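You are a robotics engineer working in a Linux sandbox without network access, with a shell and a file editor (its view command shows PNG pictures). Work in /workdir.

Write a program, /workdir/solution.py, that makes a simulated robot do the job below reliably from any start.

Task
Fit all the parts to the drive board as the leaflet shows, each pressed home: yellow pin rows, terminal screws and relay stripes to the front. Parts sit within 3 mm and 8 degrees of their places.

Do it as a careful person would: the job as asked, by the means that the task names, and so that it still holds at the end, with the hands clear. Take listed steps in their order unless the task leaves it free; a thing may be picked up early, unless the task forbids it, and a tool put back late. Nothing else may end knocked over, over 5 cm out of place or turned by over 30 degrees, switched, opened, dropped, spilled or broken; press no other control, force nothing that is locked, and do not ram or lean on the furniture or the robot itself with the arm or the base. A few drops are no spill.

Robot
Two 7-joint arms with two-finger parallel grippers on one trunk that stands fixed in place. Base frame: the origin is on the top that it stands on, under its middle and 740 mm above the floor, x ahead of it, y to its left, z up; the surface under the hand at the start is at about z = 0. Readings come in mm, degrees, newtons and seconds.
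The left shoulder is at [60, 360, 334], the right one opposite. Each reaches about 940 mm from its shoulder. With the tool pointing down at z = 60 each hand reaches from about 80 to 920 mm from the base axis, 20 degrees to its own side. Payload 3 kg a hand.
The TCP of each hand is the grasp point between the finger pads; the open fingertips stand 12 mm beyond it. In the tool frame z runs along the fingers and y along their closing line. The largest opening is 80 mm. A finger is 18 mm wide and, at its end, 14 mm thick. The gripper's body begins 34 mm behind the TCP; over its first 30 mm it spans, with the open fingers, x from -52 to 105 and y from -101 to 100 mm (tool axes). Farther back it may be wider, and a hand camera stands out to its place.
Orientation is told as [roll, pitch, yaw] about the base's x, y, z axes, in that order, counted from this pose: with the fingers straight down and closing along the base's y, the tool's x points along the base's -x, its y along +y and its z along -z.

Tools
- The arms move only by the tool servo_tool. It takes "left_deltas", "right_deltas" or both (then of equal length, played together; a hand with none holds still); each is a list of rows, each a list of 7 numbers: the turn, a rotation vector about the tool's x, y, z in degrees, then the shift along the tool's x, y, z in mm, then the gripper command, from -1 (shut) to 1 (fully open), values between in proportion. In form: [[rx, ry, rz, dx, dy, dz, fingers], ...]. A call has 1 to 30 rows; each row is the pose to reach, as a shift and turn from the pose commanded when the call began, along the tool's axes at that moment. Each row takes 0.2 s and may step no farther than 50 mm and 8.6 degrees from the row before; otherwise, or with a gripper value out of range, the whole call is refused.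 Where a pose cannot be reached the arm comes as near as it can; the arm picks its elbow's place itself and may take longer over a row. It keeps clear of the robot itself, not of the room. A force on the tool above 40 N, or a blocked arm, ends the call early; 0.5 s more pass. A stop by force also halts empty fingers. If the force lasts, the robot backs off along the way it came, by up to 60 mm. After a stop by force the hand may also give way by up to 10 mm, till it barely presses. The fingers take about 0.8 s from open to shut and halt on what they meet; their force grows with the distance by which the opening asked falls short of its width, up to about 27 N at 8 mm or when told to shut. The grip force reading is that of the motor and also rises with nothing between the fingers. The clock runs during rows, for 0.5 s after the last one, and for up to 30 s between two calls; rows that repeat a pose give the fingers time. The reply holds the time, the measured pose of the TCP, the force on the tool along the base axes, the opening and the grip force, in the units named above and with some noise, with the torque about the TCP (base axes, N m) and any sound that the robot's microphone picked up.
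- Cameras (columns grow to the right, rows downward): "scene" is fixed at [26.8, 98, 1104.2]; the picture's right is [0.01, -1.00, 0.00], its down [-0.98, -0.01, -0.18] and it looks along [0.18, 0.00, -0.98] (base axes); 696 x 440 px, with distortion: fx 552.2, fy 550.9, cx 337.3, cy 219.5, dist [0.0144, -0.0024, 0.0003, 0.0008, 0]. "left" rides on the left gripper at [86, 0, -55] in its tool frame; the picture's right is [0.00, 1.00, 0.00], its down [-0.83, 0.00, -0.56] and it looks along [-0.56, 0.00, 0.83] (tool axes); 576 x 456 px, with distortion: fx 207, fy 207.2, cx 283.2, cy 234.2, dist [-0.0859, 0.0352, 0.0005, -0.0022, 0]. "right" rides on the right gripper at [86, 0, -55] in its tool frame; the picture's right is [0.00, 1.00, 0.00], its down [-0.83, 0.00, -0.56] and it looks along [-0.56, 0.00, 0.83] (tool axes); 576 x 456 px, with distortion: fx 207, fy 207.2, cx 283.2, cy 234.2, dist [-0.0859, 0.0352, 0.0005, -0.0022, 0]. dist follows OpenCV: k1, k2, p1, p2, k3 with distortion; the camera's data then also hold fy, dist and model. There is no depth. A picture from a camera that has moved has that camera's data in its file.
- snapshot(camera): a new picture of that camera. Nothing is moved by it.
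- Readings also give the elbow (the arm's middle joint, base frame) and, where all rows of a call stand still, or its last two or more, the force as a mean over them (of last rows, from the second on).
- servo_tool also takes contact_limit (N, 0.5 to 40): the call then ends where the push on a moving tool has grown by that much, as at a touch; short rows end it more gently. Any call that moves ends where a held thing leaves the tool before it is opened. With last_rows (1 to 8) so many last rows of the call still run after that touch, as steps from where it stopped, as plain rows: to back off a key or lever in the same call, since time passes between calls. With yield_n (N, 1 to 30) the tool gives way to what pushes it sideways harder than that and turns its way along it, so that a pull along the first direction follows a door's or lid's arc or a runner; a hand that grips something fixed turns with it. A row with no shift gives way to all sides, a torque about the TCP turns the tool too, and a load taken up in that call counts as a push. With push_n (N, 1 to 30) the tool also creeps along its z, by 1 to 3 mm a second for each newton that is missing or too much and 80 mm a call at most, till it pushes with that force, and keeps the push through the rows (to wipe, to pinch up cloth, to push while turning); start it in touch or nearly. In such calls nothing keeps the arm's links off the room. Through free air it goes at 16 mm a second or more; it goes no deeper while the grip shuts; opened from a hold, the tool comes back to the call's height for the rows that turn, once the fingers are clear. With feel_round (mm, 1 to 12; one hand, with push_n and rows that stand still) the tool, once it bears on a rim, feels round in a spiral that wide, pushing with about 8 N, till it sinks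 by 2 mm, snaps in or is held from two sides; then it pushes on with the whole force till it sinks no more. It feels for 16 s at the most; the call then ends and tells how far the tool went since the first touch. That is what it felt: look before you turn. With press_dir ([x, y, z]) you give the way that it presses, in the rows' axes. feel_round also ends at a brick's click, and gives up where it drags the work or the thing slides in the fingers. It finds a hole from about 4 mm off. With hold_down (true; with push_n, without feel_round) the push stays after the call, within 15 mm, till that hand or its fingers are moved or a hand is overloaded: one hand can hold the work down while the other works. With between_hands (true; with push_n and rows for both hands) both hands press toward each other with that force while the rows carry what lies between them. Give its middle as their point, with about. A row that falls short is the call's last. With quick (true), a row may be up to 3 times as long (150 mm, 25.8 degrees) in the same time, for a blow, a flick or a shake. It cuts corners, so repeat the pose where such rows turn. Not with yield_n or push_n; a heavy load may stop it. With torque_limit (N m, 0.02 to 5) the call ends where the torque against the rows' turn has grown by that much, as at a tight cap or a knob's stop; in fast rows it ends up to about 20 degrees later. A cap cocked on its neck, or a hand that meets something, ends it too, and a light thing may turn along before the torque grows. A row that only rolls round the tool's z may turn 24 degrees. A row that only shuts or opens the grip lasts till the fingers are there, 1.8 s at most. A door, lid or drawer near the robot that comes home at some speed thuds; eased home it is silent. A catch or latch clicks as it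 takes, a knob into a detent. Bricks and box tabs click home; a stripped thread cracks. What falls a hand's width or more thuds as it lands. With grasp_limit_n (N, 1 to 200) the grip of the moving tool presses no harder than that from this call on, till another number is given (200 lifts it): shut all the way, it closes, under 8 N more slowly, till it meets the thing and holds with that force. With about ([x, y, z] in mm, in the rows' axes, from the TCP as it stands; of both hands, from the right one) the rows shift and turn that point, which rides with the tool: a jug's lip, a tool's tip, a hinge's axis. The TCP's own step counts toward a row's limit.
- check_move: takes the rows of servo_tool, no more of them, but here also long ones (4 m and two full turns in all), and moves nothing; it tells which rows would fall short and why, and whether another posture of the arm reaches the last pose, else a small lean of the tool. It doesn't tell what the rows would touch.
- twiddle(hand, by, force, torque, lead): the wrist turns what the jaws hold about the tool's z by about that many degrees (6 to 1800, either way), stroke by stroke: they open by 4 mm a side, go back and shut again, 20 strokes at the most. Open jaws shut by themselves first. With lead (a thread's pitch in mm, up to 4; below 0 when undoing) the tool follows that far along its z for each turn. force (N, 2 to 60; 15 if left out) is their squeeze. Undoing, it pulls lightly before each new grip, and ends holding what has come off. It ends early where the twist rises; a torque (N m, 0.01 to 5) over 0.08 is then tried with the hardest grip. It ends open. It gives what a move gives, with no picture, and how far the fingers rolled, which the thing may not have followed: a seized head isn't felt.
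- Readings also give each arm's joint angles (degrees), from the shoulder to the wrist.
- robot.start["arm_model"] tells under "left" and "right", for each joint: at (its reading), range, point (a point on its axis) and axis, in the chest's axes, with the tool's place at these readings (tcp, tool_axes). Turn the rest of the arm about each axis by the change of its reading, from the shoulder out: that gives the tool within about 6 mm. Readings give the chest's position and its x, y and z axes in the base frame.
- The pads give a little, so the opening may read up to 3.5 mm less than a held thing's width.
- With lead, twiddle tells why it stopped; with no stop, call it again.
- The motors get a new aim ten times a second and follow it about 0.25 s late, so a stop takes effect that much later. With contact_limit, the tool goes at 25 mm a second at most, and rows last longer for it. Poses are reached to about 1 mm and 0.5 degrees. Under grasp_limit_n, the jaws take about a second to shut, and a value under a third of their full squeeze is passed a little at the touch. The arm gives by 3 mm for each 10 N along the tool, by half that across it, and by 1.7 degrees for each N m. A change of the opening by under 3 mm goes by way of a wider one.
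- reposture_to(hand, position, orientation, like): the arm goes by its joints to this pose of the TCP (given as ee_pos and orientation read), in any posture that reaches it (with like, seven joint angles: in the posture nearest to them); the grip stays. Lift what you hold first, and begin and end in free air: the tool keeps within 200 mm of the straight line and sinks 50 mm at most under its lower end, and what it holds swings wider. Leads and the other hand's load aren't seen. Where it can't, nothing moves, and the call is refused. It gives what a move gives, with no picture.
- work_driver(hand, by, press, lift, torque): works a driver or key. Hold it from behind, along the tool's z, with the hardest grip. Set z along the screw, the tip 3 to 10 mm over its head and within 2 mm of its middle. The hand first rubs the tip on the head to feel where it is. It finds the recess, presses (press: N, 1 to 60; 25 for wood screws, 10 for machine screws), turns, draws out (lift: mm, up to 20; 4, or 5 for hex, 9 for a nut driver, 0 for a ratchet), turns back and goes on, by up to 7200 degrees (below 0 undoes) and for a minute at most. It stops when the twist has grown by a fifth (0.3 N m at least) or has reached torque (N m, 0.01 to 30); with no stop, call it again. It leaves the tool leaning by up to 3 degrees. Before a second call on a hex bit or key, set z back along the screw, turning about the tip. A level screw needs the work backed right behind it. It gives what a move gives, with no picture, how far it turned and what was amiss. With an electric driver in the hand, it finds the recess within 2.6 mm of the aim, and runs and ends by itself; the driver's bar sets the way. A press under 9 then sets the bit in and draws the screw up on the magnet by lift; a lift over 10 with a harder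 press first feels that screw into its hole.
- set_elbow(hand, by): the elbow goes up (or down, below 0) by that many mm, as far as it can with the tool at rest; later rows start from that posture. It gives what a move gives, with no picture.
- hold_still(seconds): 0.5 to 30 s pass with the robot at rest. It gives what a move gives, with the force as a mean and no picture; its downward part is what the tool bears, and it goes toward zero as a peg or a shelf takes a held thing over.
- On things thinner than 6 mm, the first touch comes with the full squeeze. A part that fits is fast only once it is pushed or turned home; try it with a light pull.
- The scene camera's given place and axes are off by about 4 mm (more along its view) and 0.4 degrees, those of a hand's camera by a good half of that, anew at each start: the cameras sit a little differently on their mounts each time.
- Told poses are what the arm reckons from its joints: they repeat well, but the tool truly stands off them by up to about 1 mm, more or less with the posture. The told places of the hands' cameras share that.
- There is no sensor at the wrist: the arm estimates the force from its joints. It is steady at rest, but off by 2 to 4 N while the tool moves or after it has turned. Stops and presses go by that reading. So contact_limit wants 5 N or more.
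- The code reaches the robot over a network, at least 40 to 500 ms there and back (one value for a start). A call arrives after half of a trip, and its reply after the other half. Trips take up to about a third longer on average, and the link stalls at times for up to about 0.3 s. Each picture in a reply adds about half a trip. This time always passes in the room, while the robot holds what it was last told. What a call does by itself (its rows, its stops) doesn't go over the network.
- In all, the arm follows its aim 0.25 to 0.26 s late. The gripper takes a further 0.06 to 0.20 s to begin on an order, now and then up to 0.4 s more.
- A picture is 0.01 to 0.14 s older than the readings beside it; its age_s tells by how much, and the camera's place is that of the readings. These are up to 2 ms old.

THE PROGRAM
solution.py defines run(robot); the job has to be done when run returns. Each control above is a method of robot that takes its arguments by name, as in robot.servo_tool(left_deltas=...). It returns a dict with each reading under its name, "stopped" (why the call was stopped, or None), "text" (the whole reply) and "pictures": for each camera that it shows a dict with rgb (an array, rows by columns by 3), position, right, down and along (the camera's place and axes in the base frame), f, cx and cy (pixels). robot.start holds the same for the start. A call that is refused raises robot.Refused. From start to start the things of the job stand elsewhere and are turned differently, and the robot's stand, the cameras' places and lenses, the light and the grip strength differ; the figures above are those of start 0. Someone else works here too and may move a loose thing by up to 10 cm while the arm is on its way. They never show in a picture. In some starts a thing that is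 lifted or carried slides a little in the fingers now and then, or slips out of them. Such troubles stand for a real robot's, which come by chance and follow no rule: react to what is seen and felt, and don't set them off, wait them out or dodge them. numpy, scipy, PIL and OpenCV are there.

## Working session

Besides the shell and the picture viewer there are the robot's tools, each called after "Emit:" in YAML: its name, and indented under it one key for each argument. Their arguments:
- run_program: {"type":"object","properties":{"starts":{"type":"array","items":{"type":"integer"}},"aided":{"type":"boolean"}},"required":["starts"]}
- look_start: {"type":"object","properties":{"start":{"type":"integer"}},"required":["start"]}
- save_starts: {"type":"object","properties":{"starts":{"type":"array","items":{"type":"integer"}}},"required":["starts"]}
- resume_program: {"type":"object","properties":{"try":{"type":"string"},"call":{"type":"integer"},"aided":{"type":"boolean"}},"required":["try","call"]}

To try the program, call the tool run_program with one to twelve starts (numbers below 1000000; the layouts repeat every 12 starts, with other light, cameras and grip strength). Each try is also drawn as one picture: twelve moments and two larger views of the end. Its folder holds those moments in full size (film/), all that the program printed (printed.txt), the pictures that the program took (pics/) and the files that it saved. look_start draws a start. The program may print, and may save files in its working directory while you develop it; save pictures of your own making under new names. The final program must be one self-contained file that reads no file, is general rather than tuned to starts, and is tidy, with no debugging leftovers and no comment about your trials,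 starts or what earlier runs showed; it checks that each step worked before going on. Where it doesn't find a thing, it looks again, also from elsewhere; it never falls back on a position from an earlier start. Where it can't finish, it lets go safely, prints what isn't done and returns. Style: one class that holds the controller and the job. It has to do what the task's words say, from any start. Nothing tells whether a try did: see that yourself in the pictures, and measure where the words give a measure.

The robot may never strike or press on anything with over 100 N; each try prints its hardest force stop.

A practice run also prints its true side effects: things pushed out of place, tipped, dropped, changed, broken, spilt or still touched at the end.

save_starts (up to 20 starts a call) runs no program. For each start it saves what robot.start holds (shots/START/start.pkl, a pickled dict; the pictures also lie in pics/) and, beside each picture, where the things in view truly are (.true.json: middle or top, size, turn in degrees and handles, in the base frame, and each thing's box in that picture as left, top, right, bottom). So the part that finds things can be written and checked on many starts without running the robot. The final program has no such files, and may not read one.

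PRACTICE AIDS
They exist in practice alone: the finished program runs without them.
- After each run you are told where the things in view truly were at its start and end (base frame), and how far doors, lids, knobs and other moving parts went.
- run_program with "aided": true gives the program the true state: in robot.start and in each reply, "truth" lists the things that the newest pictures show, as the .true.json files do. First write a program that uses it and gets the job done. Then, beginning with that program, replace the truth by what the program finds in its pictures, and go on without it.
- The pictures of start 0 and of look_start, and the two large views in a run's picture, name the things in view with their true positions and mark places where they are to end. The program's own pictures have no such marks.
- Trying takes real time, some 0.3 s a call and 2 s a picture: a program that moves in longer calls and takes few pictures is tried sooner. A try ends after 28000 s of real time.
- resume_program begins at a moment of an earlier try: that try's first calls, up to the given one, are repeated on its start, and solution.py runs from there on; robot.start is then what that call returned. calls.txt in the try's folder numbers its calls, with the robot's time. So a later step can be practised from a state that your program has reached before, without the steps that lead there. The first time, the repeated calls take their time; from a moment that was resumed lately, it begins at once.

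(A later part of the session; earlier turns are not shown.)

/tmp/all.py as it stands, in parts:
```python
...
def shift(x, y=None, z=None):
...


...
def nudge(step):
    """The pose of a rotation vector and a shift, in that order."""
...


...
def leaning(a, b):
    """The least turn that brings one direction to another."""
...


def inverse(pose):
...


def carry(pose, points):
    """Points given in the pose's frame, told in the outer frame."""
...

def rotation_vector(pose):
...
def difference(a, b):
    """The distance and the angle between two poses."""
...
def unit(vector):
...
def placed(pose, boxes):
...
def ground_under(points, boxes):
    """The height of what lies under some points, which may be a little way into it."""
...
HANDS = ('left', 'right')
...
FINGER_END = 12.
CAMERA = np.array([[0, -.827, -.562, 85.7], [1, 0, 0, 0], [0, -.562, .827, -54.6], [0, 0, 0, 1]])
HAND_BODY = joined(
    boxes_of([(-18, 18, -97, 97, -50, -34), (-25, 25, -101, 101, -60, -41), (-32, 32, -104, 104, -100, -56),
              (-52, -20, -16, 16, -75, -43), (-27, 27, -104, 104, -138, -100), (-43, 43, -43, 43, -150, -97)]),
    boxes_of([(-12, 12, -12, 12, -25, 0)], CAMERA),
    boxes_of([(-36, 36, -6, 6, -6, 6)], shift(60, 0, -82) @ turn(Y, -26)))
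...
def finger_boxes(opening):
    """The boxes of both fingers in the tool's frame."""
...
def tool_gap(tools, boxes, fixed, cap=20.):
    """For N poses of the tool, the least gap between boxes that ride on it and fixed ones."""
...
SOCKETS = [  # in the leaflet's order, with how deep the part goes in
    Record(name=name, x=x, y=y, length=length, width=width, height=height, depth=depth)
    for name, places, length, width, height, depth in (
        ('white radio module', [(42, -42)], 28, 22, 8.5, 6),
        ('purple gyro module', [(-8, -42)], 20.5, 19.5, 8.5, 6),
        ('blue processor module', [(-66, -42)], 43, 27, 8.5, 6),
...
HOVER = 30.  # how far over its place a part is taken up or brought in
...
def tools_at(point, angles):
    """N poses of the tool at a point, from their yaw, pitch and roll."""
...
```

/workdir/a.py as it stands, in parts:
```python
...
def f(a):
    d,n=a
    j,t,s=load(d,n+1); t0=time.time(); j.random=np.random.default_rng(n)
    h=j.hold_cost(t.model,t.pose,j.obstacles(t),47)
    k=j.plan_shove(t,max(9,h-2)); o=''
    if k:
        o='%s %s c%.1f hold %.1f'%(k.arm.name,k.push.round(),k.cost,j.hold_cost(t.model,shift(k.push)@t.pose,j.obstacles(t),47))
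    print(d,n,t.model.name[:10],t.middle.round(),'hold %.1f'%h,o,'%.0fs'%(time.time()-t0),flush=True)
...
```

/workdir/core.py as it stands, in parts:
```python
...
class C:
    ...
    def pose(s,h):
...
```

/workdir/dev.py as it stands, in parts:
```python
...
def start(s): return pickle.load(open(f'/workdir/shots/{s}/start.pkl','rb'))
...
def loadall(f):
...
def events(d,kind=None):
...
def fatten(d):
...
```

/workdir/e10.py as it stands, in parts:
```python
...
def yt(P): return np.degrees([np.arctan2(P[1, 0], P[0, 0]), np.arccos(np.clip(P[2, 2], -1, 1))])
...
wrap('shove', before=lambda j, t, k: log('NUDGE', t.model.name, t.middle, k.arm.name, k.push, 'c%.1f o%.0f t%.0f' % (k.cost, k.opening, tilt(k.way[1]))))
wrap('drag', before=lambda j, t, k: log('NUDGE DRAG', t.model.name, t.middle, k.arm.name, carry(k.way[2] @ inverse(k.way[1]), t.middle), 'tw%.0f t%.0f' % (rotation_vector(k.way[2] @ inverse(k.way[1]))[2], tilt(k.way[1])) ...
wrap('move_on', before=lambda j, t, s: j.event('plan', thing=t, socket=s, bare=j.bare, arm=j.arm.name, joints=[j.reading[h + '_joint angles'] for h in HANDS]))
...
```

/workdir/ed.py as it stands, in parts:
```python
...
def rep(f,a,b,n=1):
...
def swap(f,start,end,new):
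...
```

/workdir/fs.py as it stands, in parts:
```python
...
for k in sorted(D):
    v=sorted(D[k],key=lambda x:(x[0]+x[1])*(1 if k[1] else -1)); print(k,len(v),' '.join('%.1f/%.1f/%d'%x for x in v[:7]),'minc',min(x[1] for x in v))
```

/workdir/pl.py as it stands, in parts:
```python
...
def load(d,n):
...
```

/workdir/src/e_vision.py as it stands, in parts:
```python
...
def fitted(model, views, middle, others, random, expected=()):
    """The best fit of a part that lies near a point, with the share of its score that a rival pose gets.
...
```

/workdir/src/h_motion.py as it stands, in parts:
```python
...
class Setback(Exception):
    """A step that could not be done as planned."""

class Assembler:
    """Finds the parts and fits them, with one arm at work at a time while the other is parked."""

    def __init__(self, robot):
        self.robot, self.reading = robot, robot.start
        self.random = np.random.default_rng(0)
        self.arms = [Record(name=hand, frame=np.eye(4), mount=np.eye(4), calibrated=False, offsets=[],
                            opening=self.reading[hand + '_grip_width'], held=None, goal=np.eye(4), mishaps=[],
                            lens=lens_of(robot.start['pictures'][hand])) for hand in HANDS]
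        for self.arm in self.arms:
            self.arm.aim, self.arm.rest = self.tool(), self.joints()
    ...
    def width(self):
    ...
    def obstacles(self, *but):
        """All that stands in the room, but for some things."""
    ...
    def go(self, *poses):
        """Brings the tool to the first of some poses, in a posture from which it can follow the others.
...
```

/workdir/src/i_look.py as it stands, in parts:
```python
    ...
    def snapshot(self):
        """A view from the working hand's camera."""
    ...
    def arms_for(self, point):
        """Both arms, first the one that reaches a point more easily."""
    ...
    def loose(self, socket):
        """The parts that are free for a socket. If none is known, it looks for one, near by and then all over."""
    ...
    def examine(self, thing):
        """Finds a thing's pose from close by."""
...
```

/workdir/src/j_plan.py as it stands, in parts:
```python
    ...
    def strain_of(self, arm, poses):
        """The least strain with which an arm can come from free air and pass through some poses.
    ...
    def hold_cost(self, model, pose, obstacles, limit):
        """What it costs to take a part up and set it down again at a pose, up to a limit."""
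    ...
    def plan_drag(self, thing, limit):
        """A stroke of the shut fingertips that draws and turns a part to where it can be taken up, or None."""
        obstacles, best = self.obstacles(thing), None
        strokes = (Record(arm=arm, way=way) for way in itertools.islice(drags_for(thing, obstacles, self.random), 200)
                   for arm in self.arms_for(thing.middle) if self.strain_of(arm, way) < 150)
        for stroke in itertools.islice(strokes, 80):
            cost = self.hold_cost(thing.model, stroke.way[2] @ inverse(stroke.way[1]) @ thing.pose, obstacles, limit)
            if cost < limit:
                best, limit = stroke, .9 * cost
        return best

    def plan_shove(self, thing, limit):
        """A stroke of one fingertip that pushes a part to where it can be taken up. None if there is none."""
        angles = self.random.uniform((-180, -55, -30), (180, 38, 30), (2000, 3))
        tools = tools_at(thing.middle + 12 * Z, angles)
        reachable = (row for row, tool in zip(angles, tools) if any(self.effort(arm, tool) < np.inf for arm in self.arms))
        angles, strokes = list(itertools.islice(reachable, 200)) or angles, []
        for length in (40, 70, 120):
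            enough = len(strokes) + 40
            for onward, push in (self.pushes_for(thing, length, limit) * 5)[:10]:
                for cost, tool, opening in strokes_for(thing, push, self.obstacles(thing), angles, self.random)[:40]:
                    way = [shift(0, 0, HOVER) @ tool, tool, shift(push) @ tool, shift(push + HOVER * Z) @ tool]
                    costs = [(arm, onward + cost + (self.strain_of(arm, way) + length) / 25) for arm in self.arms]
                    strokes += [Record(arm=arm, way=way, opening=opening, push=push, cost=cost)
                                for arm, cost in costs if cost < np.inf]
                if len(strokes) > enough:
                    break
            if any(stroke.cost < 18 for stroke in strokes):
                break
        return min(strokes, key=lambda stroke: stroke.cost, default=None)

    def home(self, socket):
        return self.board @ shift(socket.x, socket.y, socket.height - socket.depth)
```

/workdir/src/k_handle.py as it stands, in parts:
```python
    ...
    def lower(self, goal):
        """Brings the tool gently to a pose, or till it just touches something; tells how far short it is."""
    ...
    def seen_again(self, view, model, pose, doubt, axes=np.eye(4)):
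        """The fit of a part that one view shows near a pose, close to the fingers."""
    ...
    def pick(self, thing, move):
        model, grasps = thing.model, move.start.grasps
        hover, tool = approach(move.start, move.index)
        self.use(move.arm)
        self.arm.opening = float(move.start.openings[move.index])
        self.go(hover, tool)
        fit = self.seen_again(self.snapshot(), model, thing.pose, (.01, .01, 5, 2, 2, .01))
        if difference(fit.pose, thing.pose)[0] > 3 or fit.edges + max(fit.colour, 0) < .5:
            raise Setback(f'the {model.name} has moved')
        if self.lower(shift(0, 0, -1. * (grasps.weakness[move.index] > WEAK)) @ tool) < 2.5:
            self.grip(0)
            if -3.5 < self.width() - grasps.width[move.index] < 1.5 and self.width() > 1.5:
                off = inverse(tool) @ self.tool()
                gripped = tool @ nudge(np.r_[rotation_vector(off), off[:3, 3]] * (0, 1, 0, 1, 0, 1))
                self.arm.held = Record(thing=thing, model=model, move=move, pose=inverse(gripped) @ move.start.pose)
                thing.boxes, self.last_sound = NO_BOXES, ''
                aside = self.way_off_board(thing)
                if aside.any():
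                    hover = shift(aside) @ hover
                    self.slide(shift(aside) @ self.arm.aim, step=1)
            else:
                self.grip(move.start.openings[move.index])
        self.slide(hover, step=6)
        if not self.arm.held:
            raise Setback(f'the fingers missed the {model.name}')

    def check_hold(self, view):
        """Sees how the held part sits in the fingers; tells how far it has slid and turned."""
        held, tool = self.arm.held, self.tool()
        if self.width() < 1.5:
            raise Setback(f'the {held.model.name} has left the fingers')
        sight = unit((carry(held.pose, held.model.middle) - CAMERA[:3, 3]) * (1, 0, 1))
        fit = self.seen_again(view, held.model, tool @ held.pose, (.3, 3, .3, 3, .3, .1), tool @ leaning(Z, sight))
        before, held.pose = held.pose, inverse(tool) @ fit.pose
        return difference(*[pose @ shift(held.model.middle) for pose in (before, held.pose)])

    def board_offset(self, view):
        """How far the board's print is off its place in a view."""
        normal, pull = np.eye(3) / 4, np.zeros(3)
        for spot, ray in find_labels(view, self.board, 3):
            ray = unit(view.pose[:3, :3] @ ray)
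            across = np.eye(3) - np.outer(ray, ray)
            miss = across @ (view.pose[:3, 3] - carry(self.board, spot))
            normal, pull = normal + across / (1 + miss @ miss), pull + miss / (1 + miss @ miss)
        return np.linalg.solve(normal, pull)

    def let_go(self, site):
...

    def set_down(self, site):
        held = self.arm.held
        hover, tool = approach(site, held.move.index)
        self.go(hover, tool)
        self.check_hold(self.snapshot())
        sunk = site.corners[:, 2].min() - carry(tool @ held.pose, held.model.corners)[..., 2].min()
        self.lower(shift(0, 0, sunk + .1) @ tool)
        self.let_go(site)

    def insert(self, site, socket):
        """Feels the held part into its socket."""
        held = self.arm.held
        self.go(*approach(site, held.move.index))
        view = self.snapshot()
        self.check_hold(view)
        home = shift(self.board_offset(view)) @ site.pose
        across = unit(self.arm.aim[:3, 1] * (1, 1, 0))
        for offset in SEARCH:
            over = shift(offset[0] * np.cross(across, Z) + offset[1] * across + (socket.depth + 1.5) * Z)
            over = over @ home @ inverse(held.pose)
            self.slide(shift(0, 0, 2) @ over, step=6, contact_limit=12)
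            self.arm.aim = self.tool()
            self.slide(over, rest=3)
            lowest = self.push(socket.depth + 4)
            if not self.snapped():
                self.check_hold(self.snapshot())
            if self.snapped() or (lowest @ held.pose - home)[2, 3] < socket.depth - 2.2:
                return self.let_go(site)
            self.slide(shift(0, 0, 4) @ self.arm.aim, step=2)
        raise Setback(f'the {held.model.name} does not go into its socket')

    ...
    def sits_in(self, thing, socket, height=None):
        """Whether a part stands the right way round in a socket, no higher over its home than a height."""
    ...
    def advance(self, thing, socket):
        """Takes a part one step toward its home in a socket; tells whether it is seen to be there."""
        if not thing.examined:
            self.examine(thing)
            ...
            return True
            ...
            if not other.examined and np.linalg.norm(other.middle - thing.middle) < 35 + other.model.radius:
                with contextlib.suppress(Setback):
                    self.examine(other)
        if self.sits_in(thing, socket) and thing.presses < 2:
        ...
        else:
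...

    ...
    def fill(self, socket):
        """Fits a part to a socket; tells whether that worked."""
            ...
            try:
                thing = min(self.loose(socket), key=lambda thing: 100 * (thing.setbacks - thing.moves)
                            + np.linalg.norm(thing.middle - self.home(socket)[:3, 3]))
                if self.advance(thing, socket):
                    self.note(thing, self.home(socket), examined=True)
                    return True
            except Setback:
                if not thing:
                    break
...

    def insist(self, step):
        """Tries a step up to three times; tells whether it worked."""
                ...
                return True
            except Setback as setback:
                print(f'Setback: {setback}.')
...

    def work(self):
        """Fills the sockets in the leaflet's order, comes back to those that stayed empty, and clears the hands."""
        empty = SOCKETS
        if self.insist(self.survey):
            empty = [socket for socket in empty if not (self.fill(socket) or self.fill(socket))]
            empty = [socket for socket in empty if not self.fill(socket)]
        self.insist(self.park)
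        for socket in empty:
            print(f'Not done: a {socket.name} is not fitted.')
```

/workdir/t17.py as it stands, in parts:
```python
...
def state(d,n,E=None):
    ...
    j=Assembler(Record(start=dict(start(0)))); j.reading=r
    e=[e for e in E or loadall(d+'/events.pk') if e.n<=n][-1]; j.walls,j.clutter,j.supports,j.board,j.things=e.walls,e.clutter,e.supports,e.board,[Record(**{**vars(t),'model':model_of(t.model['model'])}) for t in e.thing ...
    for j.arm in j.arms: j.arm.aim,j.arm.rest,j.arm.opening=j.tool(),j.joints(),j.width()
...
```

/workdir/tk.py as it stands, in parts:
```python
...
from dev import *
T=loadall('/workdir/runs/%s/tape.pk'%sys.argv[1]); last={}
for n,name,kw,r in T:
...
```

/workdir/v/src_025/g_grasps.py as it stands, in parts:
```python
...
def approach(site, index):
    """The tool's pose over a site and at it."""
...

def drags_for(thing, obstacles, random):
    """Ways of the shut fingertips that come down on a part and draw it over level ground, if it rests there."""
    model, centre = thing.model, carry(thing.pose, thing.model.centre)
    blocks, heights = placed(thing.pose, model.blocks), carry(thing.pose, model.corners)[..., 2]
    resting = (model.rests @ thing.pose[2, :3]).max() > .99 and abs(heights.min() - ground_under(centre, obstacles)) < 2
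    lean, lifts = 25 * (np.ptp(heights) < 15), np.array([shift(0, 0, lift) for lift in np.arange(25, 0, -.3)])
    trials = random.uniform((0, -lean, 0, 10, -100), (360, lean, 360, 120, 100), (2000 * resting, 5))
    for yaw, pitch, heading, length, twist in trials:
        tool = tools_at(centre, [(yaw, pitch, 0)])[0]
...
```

```bash
cd /workdir; for d in runs/025_*; do grep -E "^(NUDGE DRAG|FIT|LOWERED)" $d/log.txt | grep -B1 -A2 "NUDGE DRAG" | grep -v "^--" | sed 's/ \+/ /g; s/e[0-9.]* c[-0-9.]* r[0-9.]* a[0-9]*.*TRUE//' | tr '\n' ' ' | sed 's/NUDGE DRAG/\n/g' | cut -c1-200; done; python3 - <<'E'
from ed import *
s=open('/workdir/v/src_025/j_plan.py').read(); old=s[s.index("        angles, strokes = list(itertools.islice(reachable"):s.index("    def home(")]
swap('src/j_plan.py',"        angles, strokes = list(itertools.islice(reachable","    def home(",old)
swap('src/j_plan.py','        obstacles, best = self.obstacles(thing), None\n        strokes = (Record','    def plan_shove(','''        obstacles, best = self.obstacles(thing), None
        ways = (way for lean in (25, 55) for way in itertools.islice(drags_for(thing, lean, obstacles, self.random), 8 * lean))
        strokes = (Record(arm=arm, way=way) for way in ways for arm in self.arms_for(thing.middle)
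                   if self.strain_of(arm, way) < 150)
        for stroke in itertools.islice(strokes, 80):
            cost = self.hold_cost(thing.model, stroke.way[2] @ inverse(stroke.way[1]) @ thing.pose, obstacles, limit)
            if cost < limit:
                best, limit = stroke, .9 * cost
        return best

''')
swap('src/g_grasps.py','def drags_for(','    for yaw, pitch, heading','''def drags_for(thing, lean, obstacles, random):
    """Ways of the shut fingertips that come down on a part and draw it over level ground, if it rests there.

    They may lean so far, but not on a tall part, which would tip over.
    """
    model, centre = thing.model, carry(thing.pose, thing.model.centre)
    blocks, heights = placed(thing.pose, model.blocks), carry(thing.pose, model.corners)[..., 2]
    resting = (model.rests @ thing.pose[2, :3]).max() > .99 and abs(heights.min() - ground_under(centre, obstacles)) < 2
    lean, lifts = lean * (np.ptp(heights) < 15), np.array([shift(0, 0, lift) for lift in np.arange(25, 0, -.3)])
    trials = random.uniform((0, -lean, 0, 10, -100), (360, lean, 360, 120, 100), (2000 * resting, 5))
''')
E
sed -i 's/k=j.plan_shove(/k=j.plan_drag(/; s/^        o=.*/        M=k.way[2]@inverse(k.way[1]); P=M@t.pose; o="%s -> %s tw%.0f t%.0f hold %.1f"%(k.arm.name,carry(P,t.model.middle).round(),rotation_vector(M)[2],tilt(k.way[1]),j.hold_cost(t.model,P,j.obstacles(t),47))/' a.py; timeout 575 python3 a.py
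```

```text
FIT red driver module  [328.0, 144.0, 35.0] -90.0 1 
 yellow blade fuse [417.2 45.2 2.3] right [417.3 64.2 2.3] tw30 t15 LOWERED -0.0 FIT yellow blade fuse  [418.0, 64.0, 2.0] 72.0 87 
FIT white radio module  [193.0, 300.0, 6.0] 138.0 0 
 white radio module [192.7 300.6 6. ] right [212.5 280.7 6. ] tw20 t-18 LOWERED 0.4 FIT white radio module  [213.0, 281.0, 6.0] 153.0 0 FIT yellow blade fuse  [287.0, -14.0, 2.0] 40.0 87 
 yellow blade fuse [285.4 -13.8 2. ] right [280.5 -20.4 2. ] tw-46 t10 LOWERED -0.1 FIT yellow blade fuse  [281.0, -19.0, 2.0] 0.0 87 FIT blue blade fuse  [415.0, 193.0, 2.0] 1.0 87 
 blue blade fuse [414.6 193.5 2.4] left [426.1 243.4 2.4] tw54 t20 LOWERED 0.1 FIT blue blade fuse  [427.0, 242.0, 2.0] 53.0 87 
FIT red blade fuse  [319.0, -31.0, 2.0] -157.0 87 
 red blade fuse [319.8 -31.2 2. ] right [365.8 -22.4 2. ] tw-32 t-21 LOWERED -0.3 FIT red blade fuse  [363.0, -23.0, 2.0] 175.0 87 
FIT red blade fuse  [160.0, 161.0, 2.0] 8.0 87 
 red blade fuse [160.8 161. 2.5] right [138.2 116.9 2.5] tw-90 t-8 LOWERED 0.6 FIT red blade fuse  [140.0, 118.0, 2.0] -80.0 87 
FIT red driver module  [205.0, 564.0, 11.0] 68.0 0 
 white radio module [208. 607.5 6. ] left [214.4 624. 6. ] tw61 t-5 LOWERED 0.4 FIT white radio module  [215.0, 624.0, 6.0] -2.0 180 FIT blue blade fuse  [456.0, 148.0, 2.0] -160.0 87 
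 blue blade fuse [456.5 148.5 2.4] right [440.9 93.1 2.4] tw43 t5 LOWERED 0.1 FIT blue blade fuse  [442.0, 93.0, 2.0] -121.0 87 
FIT red blade fuse  [42.0, 218.0, 2.0] 44.0 87 
 red blade fuse [ 42. 218.9 2. ] right [ 96.1 221.4 2. ] tw-3 t-21 LOWERED 0.2 FIT red blade fuse  [96.0, 221.0, 2.0] 38.0 87 
FIT green terminal plug  [434.0, 214.0, 10.0] -173.0 0 
 blue blade fuse [453.8 170.8 2. ] right [459.6 130.2 2. ] tw30 t-1 LOWERED 0.4 FIT blue blade fuse  [459.0, 131.0, 2.0] 85.0 87 
025_start155 304 purple gyr [143. 448.   5.] hold 13.0  14s
025_start155 222 purple gyr [139. 478.   5.] hold 47.0  16s
022_start132 125 white radi [194. 424.   5.] hold 47.0  13s
022_start140 540 red driver [382. 742.  -0.] hold 47.0  2s
022_start139 997 orange ter [416. 294.   9.] hold 47.0  15s
021_start131 194 white radi [145. 521.   6.] hold 47.0  15s
021_start125 233 purple gyr [131. 468.   6.] hold 47.0  16s
021_start123 287 blue proce [320. 485.  12.] hold 47.0  2s
```

```bash
cd /workdir; cat > b.py <<'E'
from pl import *
from multiprocessing import Pool
def f(a):
    j,t,s=load(a[0],a[1]+1); O=j.obstacles(t); rnd=np.random.default_rng(0); ok=[]; n=0
    c=carry(t.pose,t.model.centre); B=placed(t.pose,t.model.blocks); lifts=np.array([shift(0, 0, lift) for lift in np.arange(25, 0, -.3)])
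    for yaw,pitch,roll in rnd.uniform((0,-55,-30),(360,40,30),(1500,3)):
        tool=tools_at(c,[(yaw,pitch,roll)])[0]; tools=lifts@tool@shift(*np.clip(60*tool[2,:2],(-8,-12),(8,12)),-FINGER_END); T=tools[(tool_gap(tools, finger_boxes(0), B, 1) <= 0).argmax()]
        if tool_gap(T[None],HAND_BODY,O,5)[0]>4 and tool_gap(T[None],finger_boxes(0),O,2)[0]>1:
            n+=1; st=[j.strain_of(arm,[shift(0,0,HOVER)@T,T]) for arm in j.arms]
            if min(st)<np.inf: ok.append((int(yaw),int(pitch),int(roll),int(min(st)),'lr'[np.argmin(st)]))
    print(a,n,len(ok),sorted(ok)[::len(ok)//12+1],len(list(drags_for(t,55,O,rnd))),flush=True)
Pool(2).map(f,[('025_start155',222),('022_start132',125),('021_start131',194),('021_start125',233)],1)
E
timeout 570 python3 b.py
```

```text
('022_start132', 125) 210 2 [(185, -22, -27, 132, 'r'), (342, 38, 6, 141, 'r')] 33
('025_start155', 222) 304 7 [(7, 39, -12, 139, 'l'), (10, 35, -17, 142, 'l'), (204, -21, -2, 218, 'l'), (213, -22, -11, 206, 'l'), (213, -22, -6, 214, 'l'), (233, -22, -20, 241, 'l'), (247, -18, -21, 232, 'l')] 127
('021_start125', 233) 214 2 [(7, 39, -12, 144, 'l'), (10, 35, -17, 169, 'l')] 120
('021_start131', 194) 430 14 [(5, 31, 3, 178, 'l'), (24, 18, 19, 156, 'l'), (35, 27, 27, 170, 'l'), (192, -23, -11, 210, 'l'), (206, -19, -27, 158, 'l'), (216, -18, -29, 184, 'l'), (228, -7, -20, 138, 'l')] 112
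```

```bash
cd /workdir; python3 - <<'E'
from ed import *
rep('src/j_plan.py','''        ways = (way for lean in (25, 55) for way in itertools.islice(drags_for(thing, lean, obstacles, self.random), 8 * lean))
        strokes = (Record(arm=arm, way=way) for way in ways for arm in self.arms_for(thing.middle)
                   if self.strain_of(arm, way) < 150)
''','''        strokes = (Record(arm=arm, way=way) for way in itertools.islice(drags_for(thing, obstacles, self.random), 200)
                   for arm in self.arms_for(thing.middle) if self.strain_of(arm, way) < 150)
''')
swap('src/g_grasps.py','def drags_for(','    model, centre = thing.model, carry(thing.pose, thing.model.centre)\n    blocks','''def drags_for(thing, obstacles, random):
    """Ways of the shut fingertips that come down on a part and draw it over level ground, if it rests there.

    They may lean, but not on a tall part, which would tip over.
    """
''')
rep('src/g_grasps.py','lean, lifts = lean * (','lean, lifts = 25 * (')
swap('src/k_handle.py','    def check_hold(','    def board_offset(','''    def check_hold(self, view):
        """Sees how the held part sits in the fingers. If it isn't where it was, it is looked for lower down."""
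        held, tool = self.arm.held, self.tool()
        if self.width() < 1.5:
            raise Setback(f'the {held.model.name} has left the fingers')
        axes = tool @ leaning(Z, unit((carry(held.pose, held.model.middle) - CAMERA[:3, 3]) * (1, 0, 1)))
        fits = (self.seen_again(view, held.model, shift(0, 0, -slid) @ tool @ held.pose, (.3, 3, .3, 3, .3, .1), axes)
                for slid in range(0, int(held.model.radius), 3))
        fit = next(fits)
        if fit.edges < .2:
            fit = max([fit, *fits], key=lambda other: other.edges + .3 * (other is fit))
        held.pose = inverse(tool) @ fit.pose

''')
swap('src/k_handle.py','    def set_down(','        home = shift(self.board_offset(view))','''    def over(self, site):
        """The tool's poses over a site and at it, raised as far as the held part has slid down."""
        held = self.arm.held
        poses = np.array(approach(site, held.move.index))
        return shift(0, 0, site.corners[:, 2].min() - carry(poses[1] @ held.pose, held.model.corners)[..., 2].min()) @ poses

    def set_down(self, site):
        self.go(*self.over(site))
        self.check_hold(self.snapshot())
        self.lower(shift(0, 0, .1) @ self.over(site)[1])
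        if self.width() < 1.5:
            raise Setback(f'the {self.arm.held.model.name} has left the fingers')
        self.let_go(site)

    def insert(self, site, socket):
        """Feels the held part into its socket."""
        held = self.arm.held
        self.go(*self.over(site))
        view = self.snapshot()
        self.check_hold(view)
''')
rep('src/k_handle.py','''            raise Setback(f'the fingers missed the {model.name}')
''','''            raise Setback(f'the fingers missed the {model.name}')
        taken = self.arm.held.pose
        self.check_hold(self.snapshot())
        if difference(taken, self.arm.held.pose)[0] < 3:
            self.arm.held.pose = taken
''')
rep('src/k_handle.py','''                thing = min(self.loose(socket), key=lambda thing: 100 * (thing.setbacks - thing.moves)
                            + np.linalg.norm(thing.middle - self.home(socket)[:3, 3]))
''','''                thing = min(self.loose(socket), key=lambda thing: 100 * (thing.setbacks - thing.moves)
                            + np.linalg.norm(thing.middle - self.home(socket)[:3, 3]) - 1e4 * self.sits_in(thing, socket))
''')
rep('src/k_handle.py','''            except Setback:
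                if not thing:''','''            except TROUBLES:
                if not thing:''')
rep('src/k_handle.py','except Setback as setback:','except TROUBLES as setback:')
rep('src/k_handle.py','''            with contextlib.suppress(Setback):
                if arm.held:''','''            with contextlib.suppress(*TROUBLES):
                if arm.held:''')
rep('src/k_handle.py','''                with contextlib.suppress(Setback):
                    self.examine(other)''','''                with contextlib.suppress(*TROUBLES):
                    self.examine(other)''')
rep('src/h_motion.py','''

class Assembler:''','''

TROUBLES = (Setback, ValueError, cv2.error)  # the last two come of pictures that show too little to work with


class Assembler:''')
swap('src/k_handle.py','    def work(self):',None,'''    def work(self):
        """Fills the sockets in the leaflet's order, goes over them again for any that are empty, and clears the hands."""
        empty = SOCKETS
        if self.insist(self.survey):
            for tries in (3, 1, 1):
                empty = [socket for socket in SOCKETS if not any(self.fill(socket) for _ in range(tries))]
        self.insist(self.park)
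        for socket in empty:
            print(f'Not done: a {socket.name} is not fitted.')
''')
E
grep -n "check_hold\|over = \|over)" src/k_handle.py
cat > b.py <<'E'
from t12 import *
from t17 import state
for d,n in [('022_start137',927),('025_start147',911),('022_start140',603),('020_start115',423),('021_start127',582),('025_start150',941),('022_start137',243),('025_start150',454)]:
    d='/workdir/runs/'+d; E=loadall(d+'/events.pk'); e=fatten(d)(next(e for e in E if e.kind=='again' and e.n==n)); j=state(d,n,E); j.arm=j.arms[HANDS.index(e.view.hand)]; j.tool=lambda:e.tool
    j.arm.held=Record(model=e.model,pose=inverse(e.tool)@e.pose); S=[]; f=j.seen_again
    def g(*a): r=f(*a); S.append('%.1f/%.1f'%(r.edges,r.colour)); return r
    j.seen_again=g; j.check_hold(e.view); P=e.tool@j.arm.held.pose; c=carry(P,e.model.middle); t=min((t for t in e.truth if t['name']==e.model.name),key=lambda t:np.linalg.norm(c-t['centre']))
    print(d[-12:],n,e.model.name,c.round(1),yt(P).round(),t['centre'],t['tilt'],S)
E
python3 b.py
```

```text
104:                    hover = shift(aside) @ hover
112:        self.check_hold(self.snapshot())
116:    def check_hold(self, view):
155:        self.check_hold(self.snapshot())
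166:        self.check_hold(view)
170:            over = shift(offset[0] * np.cross(across, Z) + offset[1] * across + (socket.depth + 1.5) * Z)
171:            over = over @ home @ inverse(held.pose)
177:                self.check_hold(self.snapshot())
022_start137 927 black relay [328.3 197.5  53.8] [-90.   5.] [328.0, 197.0, 53.0] 2 ['-0.0/1.0', '0.1/1.2', '0.0/1.0', '0.0/1.0', '-0.0/1.2', '0.3/1.4', '0.5/1.6', '0.5/1.6']
025_start147 911 black relay [328.7  97.2  55.3] [-90.   2.] [328.0, 98.0, 56.0] 0 ['-0.1/0.6', '0.2/0.7', '0.2/0.7', '0.5/1.3', '0.5/1.4', '0.7/1.3', '0.5/1.1', '0.5/1.2']
022_start140 603 red driver module [272.6 118.4  51.5] [ 15. 104.] [271.0, 123.0, 51.0] 98 ['0.2/-0.5']
020_start115 423 red driver module [278.8 373.9  65.8] [-90.   1.] [279.0, 374.0, 66.0] 1 ['0.3/-0.1']
021_start127 582 red driver module [276.9 373.8  65.4] [-90.   1.] [278.0, 374.0, 65.0] 1 ['0.3/0.2']
025_start150 941 green terminal plug [232.1  87.3  52.9] [114.   2.] [269.0, 24.0, 22.0] 92 ['0.4/-1.1']
022_start137 243 purple gyro module [154.6 198.   34.4] [53.  1.] [156.0, 196.0, 35.0] 4 ['0.4/0.3']
025_start150 454 red driver module [327.2 385.9  61.7] [-90.   1.] [327.0, 384.0, 60.0] 1 ['1.1/0.9']
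```

```bash
cd /workdir; python3 - <<'E'
from ed import *
rep('src/k_handle.py','''        taken = self.arm.held.pose
        self.check_hold(self.snapshot())
        if difference(taken, self.arm.held.pose)[0] < 3:
            self.arm.held.pose = taken
''','''        self.check_hold(self.snapshot(), least=3)
''')
rep('src/k_handle.py','''                gripped = tool @ nudge(np.r_[rotation_vector(off), off[:3, 3]] * (0, 1, 0, 1, 0, 1))
                self.arm.held = Record(thing=thing, model=model, move=move, pose=inverse(gripped) @ move.start.pose)
''','''                pose = inverse(tool @ nudge(np.r_[rotation_vector(off), off[:3, 3]] * (0, 1, 0, 1, 0, 1))) @ move.start.pose
                self.arm.held = Record(thing=thing, model=model, move=move, pose=pose, as_taken=pose)
''')
swap('src/k_handle.py','    def check_hold(','    def board_offset(','''    def check_hold(self, view, least=0):
        """Sees how the held part sits in the fingers, and notes that if it has slid by some least length.

        If it isn't where it was, it is looked for lower down.
        """
        held, tool = self.arm.held, self.tool()
        if self.width() < 1.5:
            raise Setback(f'the {held.model.name} has left the fingers')
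        axes = tool @ leaning(Z, unit((carry(held.as_taken, held.model.middle) - CAMERA[:3, 3]) * (1, 0, 1)))
        lower = [shift(0, 0, -slid) @ tool @ held.as_taken for slid in range(0, int(held.model.radius), 3)]
        fits = (self.seen_again(view, held.model, pose, (.3, 3, .3, 3, .3, .1), axes) for pose in [tool @ held.pose, *lower])
        fit = next(fits)
        if fit.edges < .2:
            fit = max([fit, *fits], key=lambda other: other.edges + .3 * (other is fit))
        if difference(fit.pose, tool @ held.pose)[0] >= least:
            held.pose = inverse(tool) @ fit.pose

''')
E
python3 lt.py 025_start148 285 375 | cut -c1-160; grep -E "#(31[4-9]) " runs/025_start148/log.txt | cut -c1-150; python3 lg.py 025_start144 300 312 | cut -c1-170; grep -E "#(49[5-9]|50[0-7]|51[5-9]) " runs/025_start146/log.txt | cut -c1-130
```

```text
290 PUSHED 7.1
290 AGAIN held d [0. -0. 0.] r [0. -1.2 -0. ] e1.1 c0.4 [229.4 397.7 30.4] [-90.1 1. ] TRUE [228 398 30] -90 3
314 FIT purple gyro module e1.3 c1.4 r0.59 a0 rest [228.6 397.3 31.3] [-89.5 1. ] TRUE [228 398 30] -90 3
314 PRESS
319 SETBACK the left arm finds no way there
332 FIT purple gyro module e1.2 c1.4 r0.59 a0 rest [228.6 397. 30.9] [-89.9 1. ] TRUE [228 398 30] -90 3
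332 PRESS
338 SETBACK the left arm finds no way there
347 FIT purple gyro module e1.7 c1.4 r0.63 a0 rest [228.7 397.4 30.8] [-90.3 1. ] TRUE [228 398 30] -90 3
347 PLAN right x c5.8 w4.3 width 21 G [-0. -0.4 21.2] [-26 0.4 s43]>[-25 0.8 s38] SOCKET
352 AGAIN d [0. -0.1 -0. ] r [0.1 0. 0.2] e1.5 c0.9 [228.8 397.5 30.8] [-90.5 1. ] TRUE [228 398 30] -90 3
357 AGAIN held d [0. -0.3 0. ] r [0. -1. -0.1] e2.9 c0.1 [228.4 397.9 59.5] [-89.9 1.3] TRUE [228 398 59] -90 3
366 PUSHED 7.4 snap
  #314 servo r 2 [298.1, 446.4, 65.4] [20.4, 2.2, 25.5] [57, 80, 34, 40, -20, 53, 47] dq 0.0 F [1.2, 0.3, -0.1] w 0.0 16.3  t 633.9 1115 250 
  #316 servo r 2 [298.1, 447.0, 106.0] [20.4, 2.4, 25.4] [56, 74, 35, 44, -20, 54, 48] dq 1.0 F [2.0, 1.1, 1.5] w 0.0 16.3  t 638.9 1125 254 
  #317 repos r 0 [473.0, 254.9, 346.8] [5.8, -0.1, 28.1] [35, 39, 31, 66, -14, 77, 34] dq 2.0 F [0.5, 1.1, -0.5] w 0.0 17.0  t 640.6 1126 254 
  #318 repos r 0 [592.6, -62.7, 525.9] [-3.1, -0.8, 15.1] [17, 12, 16, 75, -6, 94, 17] dq 1.0 F [1.5, 2.1, 0.6] w 0.0 16.5  t 642.2 1126 254 
  #319 repos r 0 [477.4, -360.3, 662.5] [0.0, -0.1, 0.0] [1, -15, 0, 85, 0, 110, 0] dq 1.0 F [0.4, 1.6, 1.2] w 0.0 16.1  t 643.9 1127 254 
#300 r 25 [371.6 389.0 53.4] [-17.3 -21.7 109.2] F [-0.5 -1.1 0.4] w 0.0 21.8
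#302 r 5 [380.9 378.0 54.7] [-23.4 -17.1 137.3] F [-0.9 -0.4 -1.4] w 0.0 22.0
FIT red driver module e1.8 c1.2 r0.47 a0 rest [445.1 360.6  10.6] [19.4  0. ] TRUE [445.0 360.0 11.0] 20.0 0
PLAN right y c4.7 w1.8 width 9.0 G [-8.  0. 26.] [-25 0.4 s17]>[-25 1.0 s17] SOCKET
#304 r 21 [437.0 356.8 54.4] [0.4 -24.8 19.0] F [1.7 0.0 -0.1] w 26.1 0.0
AGAIN  d [-0.2  0.   0.1] r [-0.5  0.  -1.1] e1.2 c1.1 [445.3 360.7  10.6] [20.6  0. ] TRUE [445.0 360.0 11.0] 20.0 0
#306 r 11 [437.2 357.2 25.0] [0.4 -24.8 19.1] F [-0.4 0.1 0.6] w 26.1 0.1
LOWERED -0.7
#307 r 1 [437.1 357.4 24.8] [0.4 -24.9 19.0] F [-0.6 0.1 2.5] w 8.4 27.8 stopped in row 1 (right hand): the force on the tool passed its limit at 40 N (the readings are f
SETBACK the right arm stopped: stopped in row 1 (right hand): the force on the tool passed its limit at 40 N (the readings are from after the stop); the commanded pose is
#308 r 12 [457.6 67.6 49.3] [-4.8 -21.5 17.6] F [0.4 -0.6 0.8] w 8.1 28.3
#310 r 3 [431.2 67.7 102.6] [-4.8 -21.5 17.6] F [-0.7 -1.6 -0.8] w 8.1 27.8
#311 repos r 0 [381.7 76.9 95.3] [-1.1 -14.3 73.6] F [-1.6 -0.3 -0.3] w 8.1 27.8
#312 repos r 0 [379.1 60.2 103.4] [-17.3 -18.3 129.2] F [-2.8 -0.4 -0.3] w 8.1 28.0
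  #495 servo r 28 [354.2, 301.2, 192.0] [-1.8, -26.9, 56.3] [40, 35, 28, 103, -48, 26, 45] dq 3.0 F [2.1, 1.0, -4.7] w 0.0 31.1  t
  #496 servo r 6 [327.3, 442.4, 92.4] [-6.2, -31.6, 70.3] [56, 66, 23, 65, -54, 27, 35] dq 1.0 F [1.5, 1.2, -3.7] w 0.0 31.0  t 11
  #498 servo r 3 [387.9, 420.8, 76.1] [-6.2, -31.8, 70.3] [50, 68, 25, 63, -54, 26, 30] dq 2.0 F [0.7, 1.5, -2.9] w 0.0 30.9  t 11
  #500 servo r 1 [379.8, 425.9, 84.4] [-6.2, -31.7, 70.3] [51, 68, 26, 63, -54, 26, 30] dq 0.0 F [1.1, 2.1, -4.5] w 0.0 30.6  t 11
  #502 servo r 11 [387.7, 418.7, 94.8] [14.8, -30.1, -4.2] [66, 66, 7, 56, -46, 42, 99] dq 1.0 F [2.7, 2.7, -7.6] w 0.0 30.7  t 11
  #504 servo r 1 [395.5, 405.6, 107.4] [14.8, -30.2, -4.0] [64, 61, 7, 63, -47, 40, 99] dq 0.0 F [3.3, 2.3, -7.6] w 0.0 30.8  t 11
  #505 repos r 0 [487.6, 366.2, 288.0] [-9.2, -20.4, 60.2] [59, 51, 4, 54, -16, 56, 9] dq 1.0 F [1.8, 2.4, -4.1] w 0.0 30.9  t 118
  #506 repos r 0 [268.3, 399.2, 99.7] [-21.5, -29.5, -157.5] [58, 71, 21, 46, 16, 71, -137] dq 3.0 F [1.3, 0.0, -0.2] w 0.0 31.2  
  #507 servo r 1 [271.5, 400.4, 91.0] [-21.5, -29.6, -157.6] [58, 74, 21, 42, 16, 72, -137] dq 0.0 F [0.6, 0.2, -1.2] w 0.0 30.8  
  #515 repos r 0 [382.9, 413.6, 99.4] [18.0, -20.2, 10.1] [70, 60, -3, 67, -10, 26, 63] dq 0.0 F [2.9, 2.6, -8.7] w 0.0 30.4  t 12
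  #516 servo r 1 [382.4, 436.9, 80.2] [18.1, -19.9, 10.2] [70, 69, -2, 54, -9, 31, 63] dq 0.0 F [2.7, 2.0, -7.6] w 0.0 31.3  t 121
  #518 servo r 2 [382.3, 413.4, 99.5] [18.3, -20.0, 10.2] [70, 60, -3, 68, -10, 26, 63] dq 0.0 F [1.5, 2.9, -7.2] w 26.0 0.1  t 12
  #519 repos r 0 [417.7, 336.1, 155.3] [0.1, 4.0, 171.5] [48, 59, 28, 58, -30, 68, -96] dq 3.0 F [-0.1, -1.3, -1.2] w 26.0 0.1  t 
```

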